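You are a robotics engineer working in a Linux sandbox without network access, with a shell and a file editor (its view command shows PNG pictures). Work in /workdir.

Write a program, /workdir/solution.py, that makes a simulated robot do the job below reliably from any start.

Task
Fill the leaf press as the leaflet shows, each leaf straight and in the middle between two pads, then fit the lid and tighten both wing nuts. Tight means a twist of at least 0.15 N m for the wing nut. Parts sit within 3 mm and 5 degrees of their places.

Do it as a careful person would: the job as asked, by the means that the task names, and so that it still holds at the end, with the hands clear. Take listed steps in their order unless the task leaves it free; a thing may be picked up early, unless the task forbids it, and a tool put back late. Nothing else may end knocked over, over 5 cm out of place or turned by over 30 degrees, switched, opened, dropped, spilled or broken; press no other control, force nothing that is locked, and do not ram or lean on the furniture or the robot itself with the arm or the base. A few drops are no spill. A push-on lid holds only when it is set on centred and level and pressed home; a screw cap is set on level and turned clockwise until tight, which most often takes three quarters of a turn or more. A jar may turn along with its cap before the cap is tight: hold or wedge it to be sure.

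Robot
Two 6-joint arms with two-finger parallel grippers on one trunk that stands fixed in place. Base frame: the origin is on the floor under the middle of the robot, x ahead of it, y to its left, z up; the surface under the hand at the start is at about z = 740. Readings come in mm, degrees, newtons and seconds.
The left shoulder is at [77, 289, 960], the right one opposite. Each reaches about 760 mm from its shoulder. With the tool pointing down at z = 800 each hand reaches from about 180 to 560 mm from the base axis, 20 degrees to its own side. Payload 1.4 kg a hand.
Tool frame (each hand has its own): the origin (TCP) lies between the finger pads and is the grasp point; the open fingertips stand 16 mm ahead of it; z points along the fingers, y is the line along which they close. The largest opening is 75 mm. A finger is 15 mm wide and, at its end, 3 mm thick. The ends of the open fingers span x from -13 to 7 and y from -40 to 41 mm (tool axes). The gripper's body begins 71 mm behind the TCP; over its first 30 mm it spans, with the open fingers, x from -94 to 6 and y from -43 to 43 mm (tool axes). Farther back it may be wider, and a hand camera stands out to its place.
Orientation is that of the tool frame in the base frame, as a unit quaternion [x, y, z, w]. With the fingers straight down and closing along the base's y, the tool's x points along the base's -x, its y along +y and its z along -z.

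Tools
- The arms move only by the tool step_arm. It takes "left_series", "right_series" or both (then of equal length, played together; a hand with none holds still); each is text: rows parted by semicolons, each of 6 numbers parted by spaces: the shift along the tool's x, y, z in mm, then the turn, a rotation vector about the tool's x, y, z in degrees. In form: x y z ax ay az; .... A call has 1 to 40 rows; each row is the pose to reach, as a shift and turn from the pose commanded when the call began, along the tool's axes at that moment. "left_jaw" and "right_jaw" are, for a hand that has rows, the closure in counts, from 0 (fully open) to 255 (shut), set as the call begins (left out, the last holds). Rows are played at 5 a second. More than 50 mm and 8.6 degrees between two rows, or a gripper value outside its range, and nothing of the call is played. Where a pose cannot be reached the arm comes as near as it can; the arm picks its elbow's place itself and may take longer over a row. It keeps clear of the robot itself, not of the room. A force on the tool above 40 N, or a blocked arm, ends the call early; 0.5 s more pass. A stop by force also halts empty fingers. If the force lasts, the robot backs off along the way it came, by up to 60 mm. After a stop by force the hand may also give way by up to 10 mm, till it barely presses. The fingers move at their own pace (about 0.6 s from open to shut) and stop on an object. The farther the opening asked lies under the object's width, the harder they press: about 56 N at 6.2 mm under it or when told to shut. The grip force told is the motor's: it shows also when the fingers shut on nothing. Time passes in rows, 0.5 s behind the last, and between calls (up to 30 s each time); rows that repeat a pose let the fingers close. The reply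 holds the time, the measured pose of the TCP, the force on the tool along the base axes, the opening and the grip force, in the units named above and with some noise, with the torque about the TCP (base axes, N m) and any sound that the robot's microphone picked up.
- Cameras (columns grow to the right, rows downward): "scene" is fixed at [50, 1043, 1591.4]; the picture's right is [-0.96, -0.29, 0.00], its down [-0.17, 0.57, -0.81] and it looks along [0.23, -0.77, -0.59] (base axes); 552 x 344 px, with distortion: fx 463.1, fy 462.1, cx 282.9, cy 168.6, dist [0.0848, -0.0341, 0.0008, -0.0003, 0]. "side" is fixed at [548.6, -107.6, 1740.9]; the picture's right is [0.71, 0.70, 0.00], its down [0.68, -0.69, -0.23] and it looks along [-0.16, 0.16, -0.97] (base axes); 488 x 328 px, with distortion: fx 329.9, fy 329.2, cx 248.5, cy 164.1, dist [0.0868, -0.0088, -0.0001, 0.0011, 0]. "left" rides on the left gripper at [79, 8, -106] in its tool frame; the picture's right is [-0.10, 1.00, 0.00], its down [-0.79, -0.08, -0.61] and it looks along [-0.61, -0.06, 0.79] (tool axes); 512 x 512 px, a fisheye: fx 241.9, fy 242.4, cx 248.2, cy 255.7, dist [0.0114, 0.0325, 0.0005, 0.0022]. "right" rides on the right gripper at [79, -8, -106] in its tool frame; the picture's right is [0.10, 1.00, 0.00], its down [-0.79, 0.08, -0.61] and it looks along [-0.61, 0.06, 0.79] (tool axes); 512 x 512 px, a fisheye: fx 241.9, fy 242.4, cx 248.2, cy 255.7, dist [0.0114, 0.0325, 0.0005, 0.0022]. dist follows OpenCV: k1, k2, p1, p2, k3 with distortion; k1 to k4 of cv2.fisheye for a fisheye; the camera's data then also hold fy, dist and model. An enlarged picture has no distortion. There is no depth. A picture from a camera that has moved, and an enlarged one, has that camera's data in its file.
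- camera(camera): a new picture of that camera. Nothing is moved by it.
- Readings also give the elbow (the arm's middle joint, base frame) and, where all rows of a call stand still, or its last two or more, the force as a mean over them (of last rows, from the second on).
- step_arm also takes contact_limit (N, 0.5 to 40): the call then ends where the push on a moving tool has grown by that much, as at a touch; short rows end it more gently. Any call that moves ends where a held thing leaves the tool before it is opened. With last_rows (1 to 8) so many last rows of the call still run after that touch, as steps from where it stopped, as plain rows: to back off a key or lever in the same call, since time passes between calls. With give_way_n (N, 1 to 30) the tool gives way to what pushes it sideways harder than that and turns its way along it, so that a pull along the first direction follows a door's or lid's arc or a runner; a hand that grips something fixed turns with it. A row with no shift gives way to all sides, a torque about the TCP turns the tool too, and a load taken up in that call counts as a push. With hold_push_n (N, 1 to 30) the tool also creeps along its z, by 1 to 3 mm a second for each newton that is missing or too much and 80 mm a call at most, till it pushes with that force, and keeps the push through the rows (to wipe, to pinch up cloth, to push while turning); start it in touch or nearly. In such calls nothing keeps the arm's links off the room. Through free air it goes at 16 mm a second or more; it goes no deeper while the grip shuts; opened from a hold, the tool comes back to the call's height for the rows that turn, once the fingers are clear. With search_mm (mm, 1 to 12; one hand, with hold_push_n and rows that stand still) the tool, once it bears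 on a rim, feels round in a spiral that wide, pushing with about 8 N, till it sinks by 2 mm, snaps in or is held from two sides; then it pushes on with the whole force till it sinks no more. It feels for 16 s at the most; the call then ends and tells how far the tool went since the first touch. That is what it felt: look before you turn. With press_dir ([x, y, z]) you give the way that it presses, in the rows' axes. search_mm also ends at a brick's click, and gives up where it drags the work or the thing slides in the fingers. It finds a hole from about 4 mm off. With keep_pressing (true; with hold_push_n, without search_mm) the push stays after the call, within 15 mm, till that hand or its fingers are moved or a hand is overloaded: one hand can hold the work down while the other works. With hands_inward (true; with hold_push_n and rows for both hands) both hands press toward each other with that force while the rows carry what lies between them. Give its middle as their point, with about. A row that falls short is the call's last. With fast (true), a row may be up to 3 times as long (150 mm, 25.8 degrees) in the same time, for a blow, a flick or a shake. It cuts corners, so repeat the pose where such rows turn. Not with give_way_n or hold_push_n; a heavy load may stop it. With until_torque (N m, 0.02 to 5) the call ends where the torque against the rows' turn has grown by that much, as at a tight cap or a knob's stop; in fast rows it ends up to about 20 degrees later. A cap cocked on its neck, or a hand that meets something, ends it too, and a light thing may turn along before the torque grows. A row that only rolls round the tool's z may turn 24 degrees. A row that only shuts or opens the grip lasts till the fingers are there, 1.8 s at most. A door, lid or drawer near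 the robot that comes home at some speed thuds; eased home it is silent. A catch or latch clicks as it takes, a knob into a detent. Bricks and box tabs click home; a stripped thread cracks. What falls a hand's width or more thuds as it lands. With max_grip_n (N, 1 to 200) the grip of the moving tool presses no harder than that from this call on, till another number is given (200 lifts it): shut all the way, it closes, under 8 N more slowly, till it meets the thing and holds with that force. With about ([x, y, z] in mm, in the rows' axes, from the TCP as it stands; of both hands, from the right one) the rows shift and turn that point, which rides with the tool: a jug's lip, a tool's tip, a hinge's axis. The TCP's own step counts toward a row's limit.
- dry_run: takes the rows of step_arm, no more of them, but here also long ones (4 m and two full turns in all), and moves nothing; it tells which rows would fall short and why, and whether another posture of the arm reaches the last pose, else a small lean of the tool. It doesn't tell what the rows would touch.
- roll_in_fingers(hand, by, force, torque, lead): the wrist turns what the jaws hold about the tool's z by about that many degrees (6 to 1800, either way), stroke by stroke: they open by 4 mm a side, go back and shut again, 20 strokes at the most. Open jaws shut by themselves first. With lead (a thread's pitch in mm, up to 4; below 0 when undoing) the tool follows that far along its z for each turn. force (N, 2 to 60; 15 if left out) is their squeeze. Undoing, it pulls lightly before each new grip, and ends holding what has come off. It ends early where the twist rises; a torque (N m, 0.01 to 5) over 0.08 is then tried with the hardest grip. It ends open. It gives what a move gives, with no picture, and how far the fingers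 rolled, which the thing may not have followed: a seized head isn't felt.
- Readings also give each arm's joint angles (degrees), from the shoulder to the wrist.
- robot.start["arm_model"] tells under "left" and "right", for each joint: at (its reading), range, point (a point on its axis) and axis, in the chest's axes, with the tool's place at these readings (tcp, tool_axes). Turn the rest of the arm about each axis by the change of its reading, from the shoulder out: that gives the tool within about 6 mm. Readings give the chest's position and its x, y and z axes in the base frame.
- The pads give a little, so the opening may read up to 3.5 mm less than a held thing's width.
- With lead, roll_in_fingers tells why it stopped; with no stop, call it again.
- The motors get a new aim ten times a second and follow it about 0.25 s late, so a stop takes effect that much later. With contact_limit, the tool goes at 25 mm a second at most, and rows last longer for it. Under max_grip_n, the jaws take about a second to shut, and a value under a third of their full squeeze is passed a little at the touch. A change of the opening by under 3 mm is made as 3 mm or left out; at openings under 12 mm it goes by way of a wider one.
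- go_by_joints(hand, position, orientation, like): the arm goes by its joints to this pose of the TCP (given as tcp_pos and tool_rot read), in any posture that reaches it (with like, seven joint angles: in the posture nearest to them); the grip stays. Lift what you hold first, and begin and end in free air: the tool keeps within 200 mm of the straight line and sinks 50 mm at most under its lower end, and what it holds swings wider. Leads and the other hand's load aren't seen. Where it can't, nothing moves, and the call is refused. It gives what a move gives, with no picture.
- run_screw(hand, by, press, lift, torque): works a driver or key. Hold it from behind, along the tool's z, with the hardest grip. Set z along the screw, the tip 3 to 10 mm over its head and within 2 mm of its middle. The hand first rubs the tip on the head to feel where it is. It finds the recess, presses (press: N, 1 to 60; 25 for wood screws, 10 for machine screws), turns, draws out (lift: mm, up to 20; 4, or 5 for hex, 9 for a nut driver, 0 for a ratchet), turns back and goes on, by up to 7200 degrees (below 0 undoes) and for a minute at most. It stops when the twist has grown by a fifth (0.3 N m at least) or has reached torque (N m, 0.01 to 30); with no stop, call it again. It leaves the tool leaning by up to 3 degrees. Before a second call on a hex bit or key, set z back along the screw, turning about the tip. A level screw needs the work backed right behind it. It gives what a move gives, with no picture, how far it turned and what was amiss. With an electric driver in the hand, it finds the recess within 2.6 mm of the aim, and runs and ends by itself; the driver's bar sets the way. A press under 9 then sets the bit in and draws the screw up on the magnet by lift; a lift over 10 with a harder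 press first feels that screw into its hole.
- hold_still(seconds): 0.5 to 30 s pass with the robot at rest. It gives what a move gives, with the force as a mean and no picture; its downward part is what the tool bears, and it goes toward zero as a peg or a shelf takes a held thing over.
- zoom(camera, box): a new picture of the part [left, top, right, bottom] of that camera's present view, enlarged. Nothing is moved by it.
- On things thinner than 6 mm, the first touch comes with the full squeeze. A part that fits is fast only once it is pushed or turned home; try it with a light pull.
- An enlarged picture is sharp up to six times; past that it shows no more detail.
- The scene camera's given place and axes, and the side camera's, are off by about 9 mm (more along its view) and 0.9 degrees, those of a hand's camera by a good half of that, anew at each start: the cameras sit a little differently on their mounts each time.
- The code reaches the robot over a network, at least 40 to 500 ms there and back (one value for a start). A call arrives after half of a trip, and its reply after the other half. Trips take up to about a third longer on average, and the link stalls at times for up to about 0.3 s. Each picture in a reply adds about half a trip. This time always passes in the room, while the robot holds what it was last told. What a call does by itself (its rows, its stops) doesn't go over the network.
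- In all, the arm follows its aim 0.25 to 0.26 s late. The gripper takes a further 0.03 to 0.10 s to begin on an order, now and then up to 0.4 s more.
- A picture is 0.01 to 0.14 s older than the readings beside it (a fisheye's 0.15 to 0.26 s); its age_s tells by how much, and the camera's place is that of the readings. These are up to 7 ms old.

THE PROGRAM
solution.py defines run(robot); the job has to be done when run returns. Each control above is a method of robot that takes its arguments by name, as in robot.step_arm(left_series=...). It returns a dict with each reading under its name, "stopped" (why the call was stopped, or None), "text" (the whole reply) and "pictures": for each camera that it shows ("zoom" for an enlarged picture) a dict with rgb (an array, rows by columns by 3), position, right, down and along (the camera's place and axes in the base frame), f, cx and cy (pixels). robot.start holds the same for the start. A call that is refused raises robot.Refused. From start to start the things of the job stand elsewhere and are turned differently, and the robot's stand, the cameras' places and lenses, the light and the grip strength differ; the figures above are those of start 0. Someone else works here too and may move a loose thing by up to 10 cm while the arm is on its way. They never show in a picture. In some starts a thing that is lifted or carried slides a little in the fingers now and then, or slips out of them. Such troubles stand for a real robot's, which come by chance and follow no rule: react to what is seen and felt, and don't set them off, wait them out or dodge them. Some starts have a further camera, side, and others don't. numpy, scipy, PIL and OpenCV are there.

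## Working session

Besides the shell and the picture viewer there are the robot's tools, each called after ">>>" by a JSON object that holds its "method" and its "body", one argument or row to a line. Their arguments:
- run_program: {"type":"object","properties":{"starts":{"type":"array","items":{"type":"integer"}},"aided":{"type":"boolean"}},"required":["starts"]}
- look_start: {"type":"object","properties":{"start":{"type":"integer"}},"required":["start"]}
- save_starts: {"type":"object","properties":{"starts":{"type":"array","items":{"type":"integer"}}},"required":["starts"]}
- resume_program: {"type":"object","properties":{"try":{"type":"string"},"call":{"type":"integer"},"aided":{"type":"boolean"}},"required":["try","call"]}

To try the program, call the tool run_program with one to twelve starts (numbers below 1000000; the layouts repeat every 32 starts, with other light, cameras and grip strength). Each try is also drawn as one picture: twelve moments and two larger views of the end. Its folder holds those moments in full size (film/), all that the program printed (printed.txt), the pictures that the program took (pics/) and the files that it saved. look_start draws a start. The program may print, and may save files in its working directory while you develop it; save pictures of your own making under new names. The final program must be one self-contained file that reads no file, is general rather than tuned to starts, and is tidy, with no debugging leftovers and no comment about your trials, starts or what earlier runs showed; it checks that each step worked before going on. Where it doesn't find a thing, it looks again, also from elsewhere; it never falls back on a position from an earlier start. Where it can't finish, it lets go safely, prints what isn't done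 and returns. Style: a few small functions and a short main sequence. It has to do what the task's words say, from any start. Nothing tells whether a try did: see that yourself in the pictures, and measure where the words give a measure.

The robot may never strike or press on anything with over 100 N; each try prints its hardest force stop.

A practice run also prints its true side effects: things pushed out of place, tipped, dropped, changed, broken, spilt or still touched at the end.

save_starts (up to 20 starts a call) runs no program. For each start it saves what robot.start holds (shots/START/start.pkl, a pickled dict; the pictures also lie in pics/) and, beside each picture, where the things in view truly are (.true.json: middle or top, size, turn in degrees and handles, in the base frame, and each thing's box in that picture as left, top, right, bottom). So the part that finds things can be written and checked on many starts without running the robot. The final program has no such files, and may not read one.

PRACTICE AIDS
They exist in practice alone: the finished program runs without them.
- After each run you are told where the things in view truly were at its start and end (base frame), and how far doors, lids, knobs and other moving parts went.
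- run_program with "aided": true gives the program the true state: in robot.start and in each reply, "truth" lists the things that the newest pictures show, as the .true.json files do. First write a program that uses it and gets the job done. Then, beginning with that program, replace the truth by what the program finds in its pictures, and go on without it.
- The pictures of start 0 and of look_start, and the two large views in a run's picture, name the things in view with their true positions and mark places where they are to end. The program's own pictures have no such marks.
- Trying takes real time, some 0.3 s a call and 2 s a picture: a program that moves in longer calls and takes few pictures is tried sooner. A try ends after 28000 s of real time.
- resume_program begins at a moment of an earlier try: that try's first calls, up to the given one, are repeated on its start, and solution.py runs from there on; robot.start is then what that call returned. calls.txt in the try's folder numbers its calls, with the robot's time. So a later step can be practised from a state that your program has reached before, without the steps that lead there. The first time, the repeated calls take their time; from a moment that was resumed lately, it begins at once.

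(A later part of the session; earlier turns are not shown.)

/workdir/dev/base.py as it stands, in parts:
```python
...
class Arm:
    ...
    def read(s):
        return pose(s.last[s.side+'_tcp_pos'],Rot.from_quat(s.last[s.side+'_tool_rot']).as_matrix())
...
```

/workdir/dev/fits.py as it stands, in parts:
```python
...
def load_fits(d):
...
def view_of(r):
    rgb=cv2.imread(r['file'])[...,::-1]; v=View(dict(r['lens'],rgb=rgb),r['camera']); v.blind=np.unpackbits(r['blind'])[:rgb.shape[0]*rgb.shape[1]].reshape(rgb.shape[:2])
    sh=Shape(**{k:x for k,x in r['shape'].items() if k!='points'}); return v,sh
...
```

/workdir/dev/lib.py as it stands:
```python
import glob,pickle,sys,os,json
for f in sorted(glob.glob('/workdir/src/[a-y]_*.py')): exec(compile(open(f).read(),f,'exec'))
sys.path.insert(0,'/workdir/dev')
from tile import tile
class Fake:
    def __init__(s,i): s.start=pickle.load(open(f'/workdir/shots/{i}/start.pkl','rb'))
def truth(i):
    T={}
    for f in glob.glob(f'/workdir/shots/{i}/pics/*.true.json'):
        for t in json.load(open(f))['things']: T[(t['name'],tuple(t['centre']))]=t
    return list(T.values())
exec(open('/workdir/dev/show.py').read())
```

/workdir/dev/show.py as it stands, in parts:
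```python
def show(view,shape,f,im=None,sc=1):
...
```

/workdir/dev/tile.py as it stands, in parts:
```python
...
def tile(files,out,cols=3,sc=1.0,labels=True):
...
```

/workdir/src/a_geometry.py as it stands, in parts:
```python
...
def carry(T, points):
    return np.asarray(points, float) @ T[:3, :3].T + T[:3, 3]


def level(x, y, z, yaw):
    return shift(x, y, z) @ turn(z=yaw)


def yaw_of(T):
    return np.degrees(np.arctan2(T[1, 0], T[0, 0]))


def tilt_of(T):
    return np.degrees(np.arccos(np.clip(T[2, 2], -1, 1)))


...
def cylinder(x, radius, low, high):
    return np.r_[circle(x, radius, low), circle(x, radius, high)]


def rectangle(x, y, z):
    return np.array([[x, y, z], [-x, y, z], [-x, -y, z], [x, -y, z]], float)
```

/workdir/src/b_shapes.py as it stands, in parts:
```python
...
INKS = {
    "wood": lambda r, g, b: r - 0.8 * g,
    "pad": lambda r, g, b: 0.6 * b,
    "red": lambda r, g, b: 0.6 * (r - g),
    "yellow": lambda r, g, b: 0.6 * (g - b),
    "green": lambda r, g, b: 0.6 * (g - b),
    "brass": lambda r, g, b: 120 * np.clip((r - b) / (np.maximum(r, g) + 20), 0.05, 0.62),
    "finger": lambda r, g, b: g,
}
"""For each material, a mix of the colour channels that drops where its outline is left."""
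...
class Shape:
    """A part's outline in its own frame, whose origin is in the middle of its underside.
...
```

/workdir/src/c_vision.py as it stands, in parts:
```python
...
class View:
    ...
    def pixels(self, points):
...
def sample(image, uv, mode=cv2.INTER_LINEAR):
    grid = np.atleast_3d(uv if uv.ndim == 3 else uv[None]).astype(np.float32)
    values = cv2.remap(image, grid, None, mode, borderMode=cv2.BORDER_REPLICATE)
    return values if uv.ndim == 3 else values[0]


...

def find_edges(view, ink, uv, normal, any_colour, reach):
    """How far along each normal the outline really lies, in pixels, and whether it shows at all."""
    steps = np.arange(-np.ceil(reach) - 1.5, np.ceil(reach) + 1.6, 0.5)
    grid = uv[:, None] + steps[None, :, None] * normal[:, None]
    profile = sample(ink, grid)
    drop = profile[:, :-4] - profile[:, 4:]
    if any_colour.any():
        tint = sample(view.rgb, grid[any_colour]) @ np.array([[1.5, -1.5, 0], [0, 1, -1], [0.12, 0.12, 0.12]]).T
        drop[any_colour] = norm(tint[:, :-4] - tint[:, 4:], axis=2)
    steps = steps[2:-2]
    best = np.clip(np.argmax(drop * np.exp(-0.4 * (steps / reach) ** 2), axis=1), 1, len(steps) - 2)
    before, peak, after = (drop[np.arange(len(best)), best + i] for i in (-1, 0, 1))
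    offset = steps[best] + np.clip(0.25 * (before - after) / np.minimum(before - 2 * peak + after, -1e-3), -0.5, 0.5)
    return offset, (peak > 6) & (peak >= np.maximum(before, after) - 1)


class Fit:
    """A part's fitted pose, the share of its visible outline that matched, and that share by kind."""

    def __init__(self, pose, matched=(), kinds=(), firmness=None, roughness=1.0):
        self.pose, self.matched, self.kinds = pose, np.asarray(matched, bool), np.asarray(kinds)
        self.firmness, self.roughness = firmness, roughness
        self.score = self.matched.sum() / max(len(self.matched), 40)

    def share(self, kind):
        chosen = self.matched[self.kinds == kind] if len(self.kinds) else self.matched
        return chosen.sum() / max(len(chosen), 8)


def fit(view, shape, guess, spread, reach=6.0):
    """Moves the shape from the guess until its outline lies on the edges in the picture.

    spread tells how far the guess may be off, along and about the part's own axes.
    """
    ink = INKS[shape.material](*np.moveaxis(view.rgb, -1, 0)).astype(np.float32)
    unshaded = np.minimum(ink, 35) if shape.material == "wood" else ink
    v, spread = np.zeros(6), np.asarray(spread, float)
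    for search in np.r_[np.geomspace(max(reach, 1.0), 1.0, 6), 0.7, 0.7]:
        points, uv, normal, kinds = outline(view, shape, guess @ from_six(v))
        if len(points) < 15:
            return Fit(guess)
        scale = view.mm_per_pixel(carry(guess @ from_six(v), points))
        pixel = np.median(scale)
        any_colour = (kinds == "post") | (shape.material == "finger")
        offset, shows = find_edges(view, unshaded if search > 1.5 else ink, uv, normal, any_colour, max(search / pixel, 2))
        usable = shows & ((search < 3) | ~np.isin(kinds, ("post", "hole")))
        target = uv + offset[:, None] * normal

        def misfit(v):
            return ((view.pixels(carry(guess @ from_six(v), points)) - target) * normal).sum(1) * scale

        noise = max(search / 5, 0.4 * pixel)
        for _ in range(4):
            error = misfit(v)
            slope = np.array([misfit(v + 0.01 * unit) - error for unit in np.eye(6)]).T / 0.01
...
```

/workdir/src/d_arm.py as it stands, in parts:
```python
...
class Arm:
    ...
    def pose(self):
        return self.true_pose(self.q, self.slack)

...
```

>>> {"method": "run_program", "body": {
  "starts": [10,0]
}}

```text
start 10: the program crashed; ended at 641 s after 380 calls; force stops 0; side effects: none; picture: runs/018_start10/film.png
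truly, at the start (base frame, mm): press base middle [306.0, 40.0, 769.0], turned 106.0 degrees; blotting pad middle [298.0, 308.0, 754.0], turned -92.0 degrees; red oak leaf middle [367.0, -123.0, 753.0], turned -82.0 degrees; blotting pad middle [383.0, 305.0, 754.0], turned -92.0 degrees; yellow beech leaf middle [452.0, -112.0, 753.0], turned -82.0 degrees; blotting pad middle [468.0, 303.0, 754.0], turned -92.0 degrees; green salal leaf middle [283.0, -134.0, 753.0], turned -82.0 degrees; blotting pad middle [553.0, 301.0, 754.0], turned -92.0 degrees; press lid middle [555.0, -132.0, 758.0], turned -77.0 degrees; wing nut middle [462.0, 102.0, 750.0], turned -86.0 degrees; wing nut middle [563.0, 61.0, 746.0], turned -174.0 degrees; leaf rest middle [409.0, -117.0, 746.0], turned -82.0 degrees; oak tray middle [375.0, 590.0, 751.0], turned -90.0 degrees; pad rest middle [425.0, 304.0, 746.0], turned -92.0 degrees; twin vase middle [557.0, 600.0, 789.0], turned -90.0 degrees; blue t-shirt middle [498.0, -569.0, 742.0], its own corners (two of the hem, then the upper outer ends) [[246.0, -436.0, 742.0], [292.0, -766.0, 742.0], [647.0, -803.0, 743.0], [577.0, -303.0, 743.0]], the middle of its top edge [699.0, -541.0, 742.0], 100% lying open
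truly, at the end (base frame, mm): press base middle [305.0, 40.0, 769.0], turned 99.0 degrees; blotting pad middle [304.0, 39.0, 756.0], turned -80.0 degrees; red oak leaf middle [306.0, 39.0, 760.0], turned 100.0 degrees; blotting pad middle [383.0, 305.0, 754.0], turned -92.0 degrees; yellow beech leaf middle [452.0, -111.0, 753.0], turned -82.0 degrees; blotting pad middle [468.0, 303.0, 754.0], turned -92.0 degrees; green salal leaf middle [283.0, -134.0, 753.0], turned -82.0 degrees; blotting pad middle [553.0, 301.0, 754.0], turned -92.0 degrees; press lid middle [554.0, -132.0, 758.0], turned -77.0 degrees; wing nut middle [462.0, 102.0, 750.0], turned -86.0 degrees; wing nut middle [563.0, 61.0, 746.0], turned -174.0 degrees; pad rest middle [425.0, 304.0, 746.0], turned -92.0 degrees; leaf rest middle [410.0, -117.0, 746.0], turned -82.0 degrees; blue t-shirt middle [498.0, -569.0, 742.0], its own corners (two of the hem, then the upper outer ends) [[246.0, -436.0, 742.0], [292.0, -766.0, 742.0], [647.0, -803.0, 743.0], [577.0, -303.0, 743.0]], the middle of its top edge [699.0, -541.0, 742.0], 100% lying open; leaf press leaflet middle [737.0, 141.0, 873.0], turned -96.0 degrees
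294.5 40.9 744.4 y100.3 t0.6) s0.77 r0.28 post0.32 hole0.00
[602 p159] sight_press left MISSED raw(542.8 303.5 740.9 y88.8 t0.3) s0.70 r0.33 post0.06 hole0.00
[602 p160] sight_press left MISSED raw(457.6 304.7 741.6 y88.8 t0.5) s0.73 r0.33 post0.14 hole0.00
[602 p161] sight_press left MISSED raw(373.0 306.1 742.0 y88.9 t0.6) s0.72 r0.32 post0.13 hole0.00
[602 p162] sight_press left (297.7 41.2 742.7 y100.0 t0.0) raw(297.8 40.9 743.0 y100.0 t0.9) s0.90 r0.18 post0.72 hole0.00
[612 p163] sight_press right MISSED raw(294.8 40.4 744.5 y100.3 t0.6) s0.76 r0.29 post0.33 hole0.00
[620 p165] sight_press left MISSED raw(541.2 305.1 740.2 y88.9 t0.1) s0.69 r0.33 post0.04 hole0.00
[620 p166] sight_press left MISSED raw(455.8 306.2 741.4 y88.8 t0.3) s0.73 r0.33 post0.15 hole0.00
[620 p167] sight_press left MISSED raw(371.3 307.6 741.9 y88.9 t0.3) s0.73 r0.33 post0.14 hole0.00
[620 p168] sight_press left (296.4 41.5 742.4 y100.3 t0.0) raw(296.0 41.7 742.6 y100.3 t0.7) s0.88 r0.18 post0.64 hole0.00
[630 p169] sight_press right MISSED raw(294.8 40.9 744.4 y100.3 t0.5) s0.75 r0.31 post0.32 hole0.00
[638 p171] sight_press left MISSED raw(541.6 304.8 740.1 y89.0 t0.2) s0.71 r0.32 post0.09 hole0.00
[638 p172] sight_press left MISSED raw(456.2 305.6 741.2 y88.9 t0.4) s0.73 r0.34 post0.17 hole0.00
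[638 p173] sight_press left MISSED raw(371.7 307.1 741.5 y89.0 t0.4) s0.72 r0.32 post0.13 hole0.00
[638 p174] sight_press left (297.3 41.7 742.4 y100.2 t0.0) raw(297.1 41.7 742.2 y100.2 t0.8) s0.92 r0.17 post0.76 hole0.00
[638 p174] TROUBLE in misplaced : the press cannot be measured
Traceback (most recent call last):
  File "solution.py", line 1717, in run
    persist(add_layer, cell, kind)
    ~~~~~~~^^^^^^^^^^^^^^^^^^^^^^^
  File "solution.py", line 1355, in persist
    return step(cell, *details)
  File "solution.py", line 1339, in add_layer
    hint = misplaced(cell, arm, kind, flip)
  File "solution.py", line 1668, in g
    try: r=f(*a,**k)
           ~^^^^^^^^
  File "solution.py", line 1321, in misplaced
    view = cell.sight_press(arm) or cell.check_press(arm)
                                    ~~~~~~~~~~~~~~~~^^^^^
  File "solution.py", line 1074, in check_press
    raise Trouble("the press cannot be measured")
<run_path>.Trouble: the press cannot be measured

start 0: the program crashed; ended at 395 s after 184 calls; force stops 0; side effects: lp red is still touched; picture: runs/018_start0/film.png
truly, at the start (base frame, mm): press base middle [344.0, 53.0, 769.0], turned -7.0 degrees; blotting pad middle [379.0, 247.0, 754.0], turned -76.0 degrees; red oak leaf middle [353.0, -104.0, 753.0], turned -108.0 degrees; blotting pad middle [461.0, 268.0, 754.0], turned -76.0 degrees; yellow beech leaf middle [433.0, -130.0, 753.0], turned -108.0 degrees; blotting pad middle [544.0, 289.0, 754.0], turned -76.0 degrees; green salal leaf middle [272.0, -77.0, 753.0], turned -108.0 degrees; blotting pad middle [626.0, 310.0, 754.0], turned -76.0 degrees; press lid middle [514.0, -156.0, 758.0], turned -108.0 degrees; wing nut middle [418.0, 127.0, 750.0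], turned -93.0 degrees; wing nut middle [477.0, 35.0, 746.0], turned -25.0 degrees; leaf rest middle [393.0, -117.0, 746.0], turned -108.0 degrees; pad rest middle [502.0, 279.0, 746.0], turned -76.0 degrees; leaf press leaflet middle [741.0, -59.0, 873.0], turned -99.0 degrees
truly, at the end (base frame, mm): press base middle [303.0, 74.0, 769.0], turned -91.0 degrees; blotting pad middle [305.0, 72.0, 756.0], turned -91.0 degrees; red oak leaf middle [308.0, 69.0, 760.0], turned -91.0 degrees; blotting pad middle [461.0, 268.0, 754.0], turned -76.0 degrees; yellow beech leaf middle [433.0, -130.0, 753.0], turned -108.0 degrees; blotting pad middle [544.0, 289.0, 754.0], turned -76.0 degrees; green salal leaf middle [272.0, -77.0, 753.0], turned -108.0 degrees; blotting pad middle [626.0, 310.0, 754.0], turned -76.0 degrees; press lid middle [514.0, -156.0, 758.0], turned -108.0 degrees; wing nut middle [418.0, 127.0, 750.0], turned -93.0 degrees; wing nut middle [477.0, 35.0, 746.0], turned -25.0 degrees; leaf rest middle [393.0, -117.0, 746.0], turned -108.0 degrees; pad rest middle [502.0, 279.0, 746.0], turned -76.0 degrees; blue t-shirt middle [498.0, -569.0, 742.0], its own corners (two of the hem, then the upper outer ends) [[246.0, -436.0, 742.0], [292.0, -766.0, 742.0], [647.0, -803.0, 743.0], [577.0, -303.0, 743.0]], the middle of its top edge [699.0, -541.0, 742.0], 100% lying open; leaf press leaflet middle [741.0, -59.0, 873.0], turned -99.0 degrees
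748.0 y72.0 t0.0) -> (359.6 -97.7 751.9 y-105.8 t0.0) s0.95 r0.17 post0.00 hole0.00
[322 p58] plan_move red leaf (359.6 -97.7 751.9 y-105.8 t0.0) left at6 tilt0 -> (298.2 82.8 761.0 y-89.5 t0.0)
[332 p59] sight left red leaf (359.6 -97.7 751.9 y-105.8 t0.0) -> (362.4 -100.2 761.7 y-105.8 t0.0) s0.95 r0.16 post0.00 hole0.00
[346 p59] pick red leaf w38.5
[348 p60] measure_load [ 4.39  0.18  3.69  1.36 -1.91  0.22] w38.5 s0.96 r0.15 post0.00 hole0.00
[353 p61] sight_press left (300.1 81.6 743.0 y90.2 t0.0) raw(299.6 82.2 743.4 y90.3 t0.8) s0.91 r0.13 post0.64 hole0.00
[355 p62] measure_load [ 0.95 -0.08 -1.5  -0.1  -0.94  0.09] w38.5 s0.97 r0.15 post0.00 hole0.00
[373 p63] sight_press left (300.2 82.7 743.6 y90.0 t0.0) raw(300.1 82.8 744.4 y90.0 t0.4) s0.81 r0.26 post0.50 hole0.00
[373 p63] misplaced red leaf BAD [-0.72  3.76 -2.23  0.04 -0.49  1.  ] s0.97 r0.16 post0.00 hole0.00
[377 p64] sight left red leaf (303.9 83.4 757.9 y-89.0 t0.5) -> (305.9 83.4 758.0 y-89.1 t0.0) s0.95 r0.17 post0.00 hole0.00
[377 p64] plan_move red leaf (305.9 83.4 758.0 y-89.1 t0.0) left at1 tilt20 -> (300.2 82.7 760.1 y-90.0 t0.0)
[380 p65] sight left red leaf (305.9 83.4 758.0 y-89.1 t0.0) -> (303.7 84.6 758.7 y-88.7 t0.0) s0.96 r0.15 post0.00 hole0.00
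[395 p65] note left STOP stopped in row 5 (left hand): the held thing left the tool; the commanded pose is now the measured one
[395 p65] TROUBLE in pick : the red leaf is not between the fingers
Traceback (most recent call last):
  File "solution.py", line 1717, in run
    persist(add_layer, cell, kind)
    ~~~~~~~^^^^^^^^^^^^^^^^^^^^^^^
  File "solution.py", line 1355, in persist
    return step(cell, *details)
  File "solution.py", line 1335, in add_layer
    arm, held, flip = fetch(cell, kind, hint)
                      ~~~~~^^^^^^^^^^^^^^^^^^
  File "solution.py", line 1668, in g
    try: r=f(*a,**k)
           ~^^^^^^^^
  File "solution.py", line 1258, in fetch
    held, hint = pick(cell, arm, kind, pose, grasp), None
                 ~~~~^^^^^^^^^^^^^^^^^^^^^^^^^^^^^^
  File "solution.py", line 1668, in g
    try: r=f(*a,**k)
           ~^^^^^^^^
  File "solution.py", line 1166, in pick
    raise Trouble(f"the {kind.name} is not between the fingers")
<run_path>.Trouble: the red leaf is not between the fingers
```

```bash
cd /workdir && cut -c1-150 runs/018_start10/printed.txt | sed -n '13,48p'; echo; cut -c1-150 runs/018_start0/printed.txt | sed -n '14,58p' | grep -v 'sight_press.*post0.[89]'
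```

```text
[57 p14] sight_press right (294.6 45.1 742.5 y106.6 t0.0) raw(294.6 43.3 743.5 y107.0 t0.4) s0.97 r0.10 post0.96 hole0.00
[88 p22] sight_press left (294.9 44.7 742.1 y106.6 t0.0) raw(295.2 44.5 742.2 y106.6 t0.4) s0.95 r0.16 post0.88 hole0.00
[88 p22] plan_move press base (294.9 44.7 742.1 y106.6 t0.0) right at0 tilt0 -> (290.0 40.0 742.0 y100.0 t0.0)
[98 p23] sight_press right (294.5 44.9 742.0 y106.5 t0.0) raw(294.6 44.7 742.1 y106.5 t0.2) s0.97 r0.12 post0.93 hole0.00
[106 p23] pick press base w55.7
[115 p24] sight_press right (289.9 44.5 741.7 y100.9 t0.0) raw(289.7 44.3 741.2 y100.9 t0.1) s0.91 r0.19 post0.94 hole0.00
[117 p25] sight_press right (289.8 44.7 742.1 y100.8 t0.0) raw(289.7 44.7 742.2 y100.8 t0.2) s0.95 r0.14 post0.92 hole0.00
[120 p26] sight_press right (290.0 44.7 741.6 y100.9 t0.0) raw(289.8 44.6 741.4 y100.8 t0.4) s0.91 r0.17 post0.78 hole0.00
[125 p27] sight_press right (290.3 45.6 741.7 y100.8 t0.0) raw(290.5 45.5 741.3 y100.8 t0.3) s0.94 r0.15 post0.87 hole0.00
[128 p28] sight_press right (290.9 45.5 742.5 y101.0 t0.0) raw(290.8 44.7 742.8 y100.9 t0.1) s0.96 r0.10 post0.95 hole0.00
[132 p29] sight_press right (290.6 45.2 742.8 y100.8 t0.0) raw(291.0 45.6 743.5 y100.7 t0.2) s0.88 r0.21 post0.70 hole0.00
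[135 p30] sight_press right (289.5 45.1 742.3 y100.7 t0.0) raw(289.9 45.9 743.5 y100.9 t0.2) s0.89 r0.17 post0.76 hole0.00
[143 p31] sight_press left (290.3 44.3 741.5 y100.8 t0.0) raw(290.3 44.5 741.2 y100.8 t0.2) s0.96 r0.13 post0.93 hole0.00
[147 p32] sight_press left (290.4 44.2 742.6 y100.6 t0.0) raw(290.3 44.3 742.9 y100.5 t0.1) s0.96 r0.09 post0.95 hole0.00
[152 p33] sight_press left (290.2 44.3 742.1 y100.8 t0.0) raw(290.8 44.2 742.3 y100.8 t0.2) s0.92 r0.15 post0.78 hole0.00
[154 p34] sight_press left (289.8 44.5 741.6 y100.7 t0.0) raw(289.9 44.2 741.4 y100.7 t0.5) s0.96 r0.11 post0.93 hole0.00
[159 p35] sight_press left (290.8 43.4 741.3 y100.8 t0.0) raw(289.4 45.5 740.5 y101.2 t0.1) s0.96 r0.12 post0.92 hole0.00
[162 p36] sight_press left (290.5 43.6 741.8 y100.9 t0.0) raw(290.1 44.6 740.3 y100.9 t0.7) s0.91 r0.16 post0.82 hole0.00
[169 p38] sight right lid (542.0 -124.0 748.0 y96.0 t0.0) -> (545.5 -124.5 748.2 y103.9 t7.8) s1.00 r0.06 post0.00 hole1.00
[177 p41] sight left pad (278.0 312.0 748.0 y90.0 t0.0) -> (279.6 312.5 752.6 y88.9 t0.0) s0.97 r0.08 post0.00 hole0.96
[177 p41] plan_move pad (279.6 312.5 752.6 y88.9 t0.0) left at0 tilt0 -> (290.5 43.6 753.8 y100.9 t0.0)
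[182 p42] sight left pad (279.6 312.5 752.6 y88.9 t0.0) -> (277.4 310.6 752.1 y89.1 t0.0) s0.97 r0.08 post0.00 hole0.96
[194 p42] pick pad w55.4
[195 p43] measure_load [-0.21 -0.    1.79  0.62 -0.72 -0.21] w55.4 s0.99 r0.06 post0.00 hole0.96
[200 p44] sight_press left (290.9 42.3 742.2 y100.6 t0.0) raw(290.7 42.7 742.1 y100.6 t0.4) s0.94 r0.10 post0.83 hole0.00
[201 p45] measure_load [-0.01  0.01  0.03 -0.02  0.03 -0.  ] w55.4 s0.97 r0.08 post0.00 hole1.00
[215 p46] measure_load [ 0.01  0.02  0.02  0.02 -0.01 -0.01] w55.4 s0.96 r0.09 post0.00 hole0.96
[222 p47] sight_press left (292.1 42.4 743.9 y100.5 t0.0) raw(291.6 42.9 745.2 y100.6 t0.7) s0.82 r0.24 post0.51 hole0.00
[222 p47] misplaced pad OK [-1.59  0.16  0.59  0.61 -0.21  0.27] s0.93 r0.12 post0.00 hole0.62
[230 p49] sight right red leaf (360.0 -132.0 748.0 y96.0 t0.0) -> (358.4 -121.2 750.3 y-81.4 t0.0) s0.95 r0.19 post0.00 hole0.00
[230 p49] plan_move red leaf (358.4 -121.2 750.3 y-81.4 t0.0) right at6 tilt0 -> (292.1 42.4 760.4 y100.5 t0.0)
[236 p50] sight right red leaf (358.4 -121.2 750.3 y-81.4 t0.0) -> (355.3 -119.5 751.2 y-81.7 t0.0) s0.97 r0.15 post0.00 hole0.00
[248 p50] pick red leaf w38.6
[249 p51] measure_load [-1.57 -0.75  1.39 -2.34 -0.21 -0.  ] w38.6 s0.99 r0.15 post0.00 hole0.00
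[252 p51] note right STOP stopped in row 3 (right hand): the held thing left the tool; the commanded pose is now the measured one
[252 p51] TROUBLE in look_past_load : the right arm was stopped on its way: stopped in row 3 (right hand): the held thing left the tool; the commanded

[98 p22] plan_move press base (346.0 61.6 742.5 y175.1 t0.0) left at0 tilt0 -> (300.0 80.0 742.0 y90.0 t0.0)
[110 p23] pick press base w55.6
[134 p27] sight_press left (301.7 81.9 741.9 y90.6 t0.0) raw(301.3 82.5 741.7 y90.5 t0.5) s0.90 r0.21 post0.79 hole0.00
[137 p28] sight_press left (301.8 83.2 741.2 y90.6 t0.0) raw(302.8 82.1 740.8 y90.7 t0.5) s0.90 r0.17 post0.72 hole0.00
[173 p35] sight_press right (301.0 83.8 743.2 y90.9 t0.0) raw(298.8 84.8 744.6 y91.0 t0.8) s0.82 r0.25 post0.75 hole0.00
[180 p38] sight right lid (522.0 -142.0 748.0 y78.0 t0.0) -> (522.8 -141.7 751.0 y74.4 t0.0) s1.00 r0.04 post0.00 hole1.00
[190 p41] sight left pad (372.0 264.0 748.0 y108.0 t0.0) -> (372.2 264.4 750.9 y106.6 t0.0) s0.98 r0.07 post0.00 hole0.96
[190 p41] plan_move pad (372.2 264.4 750.9 y106.6 t0.0) left at0 tilt0 -> (301.7 83.0 754.0 y90.6 t0.0)
[196 p42] sight left pad (372.2 264.4 750.9 y106.6 t0.0) -> (371.4 261.7 752.0 y106.7 t0.0) s0.97 r0.09 post0.00 hole1.00
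[208 p42] pick pad w55.6
[210 p43] measure_load [-1.73  1.81  1.11  0.33 -0.13  0.37] w55.6 s0.97 r0.08 post0.00 hole1.00
[217 p45] measure_load [ 0.   -0.02  0.08 -0.04 -0.02 -0.  ] w55.6 s0.97 r0.10 post0.00 hole0.92
[227 p46] measure_load [-0.03  0.03  0.05  0.02 -0.02  0.01] w55.6 s0.95 r0.12 post0.00 hole0.83
[235 p47] sight_press left (298.2 82.8 744.5 y90.5 t0.0) raw(297.8 83.7 745.7 y90.5 t1.9) s0.81 r0.28 post0.56 hole0.00
[235 p47] misplaced pad OK [-1.01  0.25  0.79  0.14 -0.36 -0.21] s0.93 r0.17 post0.00 hole0.71
[244 p49] sight right red leaf (356.0 -108.0 748.0 y72.0 t0.0) -> (359.5 -97.5 752.1 y-105.8 t0.0) s0.94 r0.19 post0.00 hole0.00
[244 p49] plan_move red leaf (359.5 -97.5 752.1 y-105.8 t0.0) left at6 tilt0 -> (298.2 82.8 761.0 y-89.5 t0.0)
[255 p50] sight left red leaf (359.5 -97.5 752.1 y-105.8 t0.0) -> (364.2 -101.7 762.8 y-105.6 t0.0) s0.98 r0.14 post0.00 hole0.00
[255 p50] TROUBLE in pick : the left hand cannot reach its aim
Trying again, because the left hand cannot reach its aim.
[268 p52] sight right red leaf (356.0 -106.0 748.0 y72.0 t0.0) -> (358.5 -97.0 752.1 y-105.7 t0.0) s0.91 r0.21 post0.00 hole0.00
[268 p52] plan_move red leaf (358.5 -97.0 752.1 y-105.7 t0.0) left at6 tilt0 -> (298.2 82.8 761.0 y-89.5 t0.0)
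[279 p53] sight left red leaf (358.5 -97.0 752.1 y-105.7 t0.0) -> (364.6 -102.1 762.9 y-105.6 t0.0) s0.96 r0.15 post0.00 hole0.00
[279 p53] TROUBLE in pick : the left hand cannot reach its aim
Trying again, because the left hand cannot reach its aim.
[292 p55] sight right red leaf (356.0 -108.0 748.0 y72.0 t0.0) -> (359.5 -97.4 751.9 y-105.8 t0.0) s0.94 r0.19 post0.00 hole0.00
[292 p55] plan_move red leaf (359.5 -97.4 751.9 y-105.8 t0.0) left at6 tilt0 -> (298.2 82.8 761.0 y-89.5 t0.0)
[303 p56] sight left red leaf (359.5 -97.4 751.9 y-105.8 t0.0) -> (362.9 -100.8 762.4 y-105.6 t0.0) s0.97 r0.15 post0.00 hole0.00
[303 p56] TROUBLE in pick : the left hand cannot reach its aim
Trying again, because the left hand cannot reach its aim.
[313 p56] TROUBLE in fetch : the left arm was stopped on its way: the arm fell short
Trying again, because the left arm was stopped on its way: the arm fell short.
```

```bash
cd /workdir && cut -c1-150 runs/018_start10/printed.txt | sed -n '49,72p'; python3 dev/fits.py 018_start10 47 51 53 56 163 168
```

```text
Trying again, because the right arm was stopped on its way: stopped in row 3 (right hand): the held thing left the tool; the commanded pose is now the
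[262 p53] sight right red leaf (366.0 -130.0 748.0 y90.0 t0.0) -> (366.1 -120.3 750.4 y-86.4 t0.0) s0.94 r0.19 post0.00 hole0.00
[262 p53] plan_move red leaf (366.1 -120.3 750.4 y-86.4 t0.0) right at6 tilt0 -> (292.1 42.4 760.4 y100.5 t0.0)
[268 p54] sight right red leaf (366.1 -120.3 750.4 y-86.4 t0.0) -> (363.3 -119.5 751.0 y-86.9 t0.0) s0.95 r0.16 post0.00 hole0.00
[281 p54] pick red leaf w38.0
[282 p55] measure_load [-1.04 -0.46  1.87 -1.15 -0.41 -0.15] w38.0 s0.94 r0.17 post0.00 hole0.00
[290 p56] sight_press right MISSED raw(292.2 42.1 743.7 y101.0 t1.4) s0.76 r0.30 post0.23 hole0.00
[299 p58] sight_press left MISSED raw(294.2 40.9 744.0 y100.6 t0.4) s0.79 r0.26 post0.32 hole0.00
[299 p59] sight_press left MISSED raw(540.9 306.4 740.5 y89.0 t0.2) s0.70 r0.33 post0.06 hole0.00
[299 p60] sight_press left MISSED raw(455.5 307.2 741.5 y88.9 t0.4) s0.72 r0.34 post0.14 hole0.00
[299 p61] sight_press left MISSED raw(371.0 308.5 742.1 y89.0 t0.5) s0.72 r0.32 post0.12 hole0.00
[299 p62] sight_press left MISSED raw(187.1 -262.7 742.3 y90.5 t0.4) s0.29 r0.71 post0.03 hole0.00
[304 p64] sight_press left MISSED raw(542.5 307.4 740.9 y89.0 t0.1) s0.71 r0.32 post0.08 hole0.00
[304 p65] sight_press left MISSED raw(494.7 258.4 731.9 y178.9 t0.7) s0.48 r0.54 post0.05 hole0.00
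[304 p66] sight_press left MISSED raw(648.8 91.6 743.7 y86.4 t4.6) s0.51 r0.55 post0.40 hole0.00
[304 p67] sight_press left MISSED raw(660.9 281.2 742.3 y86.6 t2.8) s0.33 r0.68 post0.12 hole0.00
[304 p68] sight_press left MISSED raw(457.7 308.8 740.9 y89.0 t0.1) s0.78 r0.25 post0.08 hole0.00
[310 p70] sight_press left MISSED raw(366.0 311.0 740.1 y88.8 t0.4) s0.70 r0.34 post0.10 hole0.00
[310 p71] sight_press left MISSED raw(450.9 309.1 739.2 y88.8 t0.3) s0.70 r0.33 post0.06 hole0.00
[310 p72] sight_press left MISSED raw(287.5 43.2 741.5 y100.4 t0.5) s0.72 r0.33 post0.15 hole0.00
[310 p73] sight_press left MISSED raw(535.8 307.4 738.6 y88.7 t0.4) s0.76 r0.26 post0.03 hole0.00
[310 p74] sight_press left MISSED raw(621.7 44.9 736.5 y80.7 t9.4) s0.44 r0.60 post0.13 hole0.00
[315 p76] sight_press left MISSED raw(538.7 309.0 738.2 y88.8 t0.3) s0.70 r0.33 post0.08 hole0.00
[315 p77] sight_press left MISSED raw(453.8 310.7 738.8 y88.9 t0.6) s0.69 r0.34 post0.13 hole0.00
```

View /workdir/view/t.png

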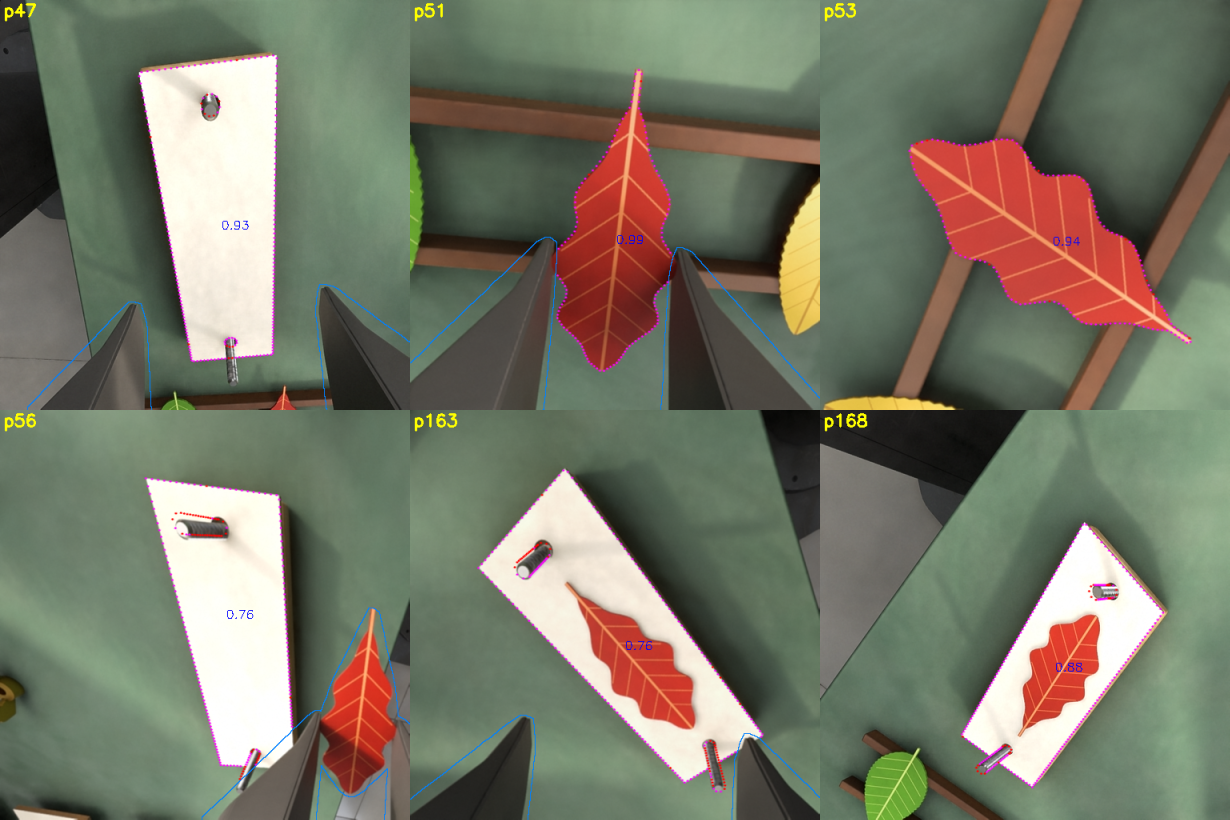

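```bash
cd /workdir && python3 - <<'E'
s=open('src/c_vision.py').read()
old=s[s.index("def find_edges("):s.index("class Fit:")]
new='''def find_edges(view, ink, uv, normal, posts, reach):
    """How far along each normal the outline really lies, in pixels, and whether it shows at all.

    Without an ink any change of colour counts. Bare steel begins where the colour behind it first ends.
    """
    steps = np.arange(-np.ceil(reach) - 1.5, np.ceil(reach) + 1.6, 0.5)
    grid = uv[:, None] + steps[None, :, None] * normal[:, None]
    tint = sample(view.rgb, grid) @ np.array([[1.5, -1.5, 0], [0, 1, -1], [0.12, 0.12, 0.12]]).T
    if ink is None:
        drop = norm(tint[:, :-4] - tint[:, 4:], axis=2)
    else:
        profile = sample(ink, grid)
        change = np.minimum(norm(tint - tint[:, -1:], axis=2), 40)
        profile[posts] = np.maximum.accumulate(change[:, ::-1], axis=1)[posts, ::-1]
        drop = profile[:, :-4] - profile[:, 4:]
    steps = steps[2:-2]
    best = np.clip(np.argmax(drop * np.exp(-0.4 * (steps / reach) ** 2), axis=1), 1, len(steps) - 2)
    before, peak, after = (drop[np.arange(len(best)), best + i] for i in (-1, 0, 1))
    offset = steps[best] + np.clip(0.25 * (before - after) / np.minimum(before - 2 * peak + after, -1e-3), -0.5, 0.5)
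    return offset, (peak > 6) & (peak >= np.maximum(before, after) - 1)


'''
s=s.replace(old,new)
s=s.replace('''    ink = INKS[shape.material](*np.moveaxis(view.rgb, -1, 0)).astype(np.float32)
    unshaded''','''    ink = INKS[shape.material](*np.moveaxis(view.rgb, -1, 0)).astype(np.float32) if shape.material in INKS else None
    unshaded''')
s=s.replace('''        any_colour = (kinds == "post") | (shape.material == "finger")
        offset, shows = find_edges(view, unshaded if search > 1.5 else ink, uv, normal, any_colour, max(search / pixel, 2))
        usable = shows & ((search < 3) | ~np.isin(kinds, ("post", "hole")))
''','''        edges = unshaded if search > 1.5 else ink
        offset, shows = find_edges(view, edges, uv, normal, kinds == "post", max(search / pixel, 2))
        usable = shows & ((search < 3.6) | ~np.isin(kinds, ("post", "hole")))
''')
open('src/c_vision.py','w').write(s)
s=open('src/b_shapes.py').read()
s=s.replace('''    "finger": lambda r, g, b: g,\n''','')
open('src/b_shapes.py','w').write(s)
E
cat > dev/t_bolt.py <<'E'
exec(open('/workdir/dev/fits.py').read().split("if __name__")[0])
np.set_printoptions(suppress=True,precision=1,linewidth=170)
d=glob.glob('/workdir/runs/%s*'%sys.argv[1])[0]; F,pics=load_fits(d); ims=[]
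c=np.array(list(map(float,sys.argv[2:4])))
for r in F:
    if r['shape']['material']=='pad' and len(r['shape']['posts']) and norm(r['pose'][:2,3]-c)<15 and r['score']>.6:
        v,sh=view_of(r); h=sh.loops[0][0,2]
        pad=Shape('pad',loops=[rectangle(80,28,17)],holes=()); f=fit(v,Shape('pad',loops=pad.loops),r['pose'],(5,5,5,3,3,3),2)
        posts=Shape('pad',posts=[cylinder(x,3,h+3,56) for x in (-66,66)])
        g=fit(v,posts,level(*f.pose[:2,3],742.5,yaw_of(f.pose)),(2,2,2,.5,.5,1),3.5)
        print(r['n'],'cam',r['camera'][:3,3],'pad',f.pose[:3,3],'%.1f t%.1f'%(yaw_of(f.pose),tilt_of(f.pose)),'bolts',g.pose[:3,3],'%.1f t%.1f s%.2f'%(yaw_of(g.pose),tilt_of(g.pose),g.score))
        if len(ims)<8:
            im=show(v,posts,g,sc=3)
            for x in (-66,66):
                u=v.pixels(carry(g.pose,[x,0,38]))*3; ims.append(cv2.getRectSubPix(im,(300,300),tuple(map(float,u))))
tile(ims,'/workdir/view/t.png',4)
E
python3 dev/t_bolt.py 018_start10 292 42 | head -24; python3 dev/t_bolt.py 018_start0 300 82
```

```text
47 cam [277.  119.8 939.2] pad [291.5  41.3 744.6] 100.8 t0.5 bolts [290.1  44.2 744.3] 100.6 t1.0 s0.81
56 cam [244.8 -36.2 929.2] pad [292.1  42.1 743.3] 100.9 t1.1 bolts [291.7  43.1 739.5] 101.3 t0.3 s0.87
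58 cam [ 325.9  158.1 1041.9] pad [294.2  40.9 743.5] 100.6 t0.6 bolts [293.2  42.5 741.9] 100.4 t0.3 s0.86
72 cam [ 311.6  341.1 1045.7] pad [287.5  43.1 741. ] 100.4 t0.6 bolts [286.6  45.5 741.5] 100.2 t0.5 s0.81
82 cam [ 326.2 -154.1 1047.6] pad [290.5  36.5 742.5] 101.0 t0.7 bolts [289.8  36.3 742.6] 100.8 t0.8 s0.89
83 cam [243.3 -48.8 924.7] pad [291.1  42.  743.3] 101.1 t0.9 bolts [290.7  43.2 740. ] 101.2 t0.2 s0.84
85 cam [ 325.4  157.6 1044.8] pad [293.9  40.1 744.4] 100.4 t0.7 bolts [292.9  41.5 742.5] 100.2 t0.4 s0.83
99 cam [ 316.   339.1 1040.4] pad [288.3  42.3 741.2] 100.4 t0.6 bolts [287.4  45.6 741. ] 100.2 t0.9 s0.86
116 cam [344.9 131.9 922.8] pad [291.7  40.1 742. ] 100.7 t1.2 bolts [292.7  42.  743.4] 100.3 t0.3 s0.95
118 cam [ 324.8  160.6 1042.3] pad [293.6  40.  744. ] 100.6 t0.7 bolts [292.7  41.7 742.7] 100.4 t0.4 s0.86
131 cam [ 310.9  339.3 1044.4] pad [288.   42.3 741.2] 100.4 t0.6 bolts [286.9  43.7 741.7] 100.3 t0.7 s0.86
140 cam [ 325.9 -152.6 1048.3] pad [291.9  35.9 741.7] 100.8 t0.6 bolts [291.4  34.1 742.8] 100.6 t0.5 s0.86
141 cam [349.4 131.  924.1] pad [292.8  39.9 742.3] 100.6 t0.7 bolts [292.6  41.6 742. ] 99.9 t0.4 s0.92
143 cam [271.3 123.5 948.9] pad [292.3  39.2 744.3] 100.4 t0.6 bolts [290.6  40.  741.9] 100.4 t0.7 s0.89
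147 cam [270.6 -70.7 903.7] pad [296.6  42.6 744.2] 100.2 t0.3 bolts [295.   43.  742.6] 100.1 t0.2 s0.93
154 cam [243.  -45.  936.3] pad [296.1  42.5 742.6] 100.4 t0.7 bolts [295.5  43.2 739.6] 100.8 t0.4 s0.86
156 cam [315.3 -28.  957.2] pad [293.7  41.2 744.9] 100.6 t0.9 bolts [295.   40.6 740.9] 100.7 t0.9 s0.85
157 cam [256.9 -24.4 961.8] pad [294.7  41.  743.6] 100.5 t0.1 bolts [295.4  41.5 742. ] 100.5 t0.5 s0.75
162 cam [ 326.5  153.1 1044. ] pad [297.5  40.1 743. ] 100.2 t0.2 bolts [297.9  42.2 742.5] 99.9 t0.8 s0.78
163 cam [255.1 -29.6 965.4] pad [295.1  40.4 743.5] 100.4 t0.3 bolts [295.6  40.9 741.8] 100.3 t0.7 s0.85
168 cam [ 320.1  159.4 1042.3] pad [296.   41.6 742.4] 100.2 t0.4 bolts [296.3  43.5 741.5] 100.0 t0.9 s0.77
169 cam [256.  -26.2 962.3] pad [295.   40.9 743.4] 100.4 t0.3 bolts [295.5  41.4 742.1] 100.3 t0.6 s0.81
174 cam [ 327.   156.1 1041.1] pad [296.7  40.8 742.1] 100.3 t0.2 bolts [297.   42.7 741. ] 100.1 t0.8 s0.77
47 cam [305.6 165.9 941.6] pad [297.7  82.8 745.2] 90.3 t0.5 bolts [298.9  82.9 742.7] 90.4 t0.3 s0.85
61 cam [373.  162.9 932.8] pad [299.  82. 743.] 90.6 t0.6 bolts [297.9  81.8 743.6] 90.9 t0.0 s0.66
63 cam [305.1 159.8 959.2] pad [300.1  81.9 743.9] 90.3 t0.0 bolts [299.9  83.9 742.3] 89.7 t0.8 s0.74
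```

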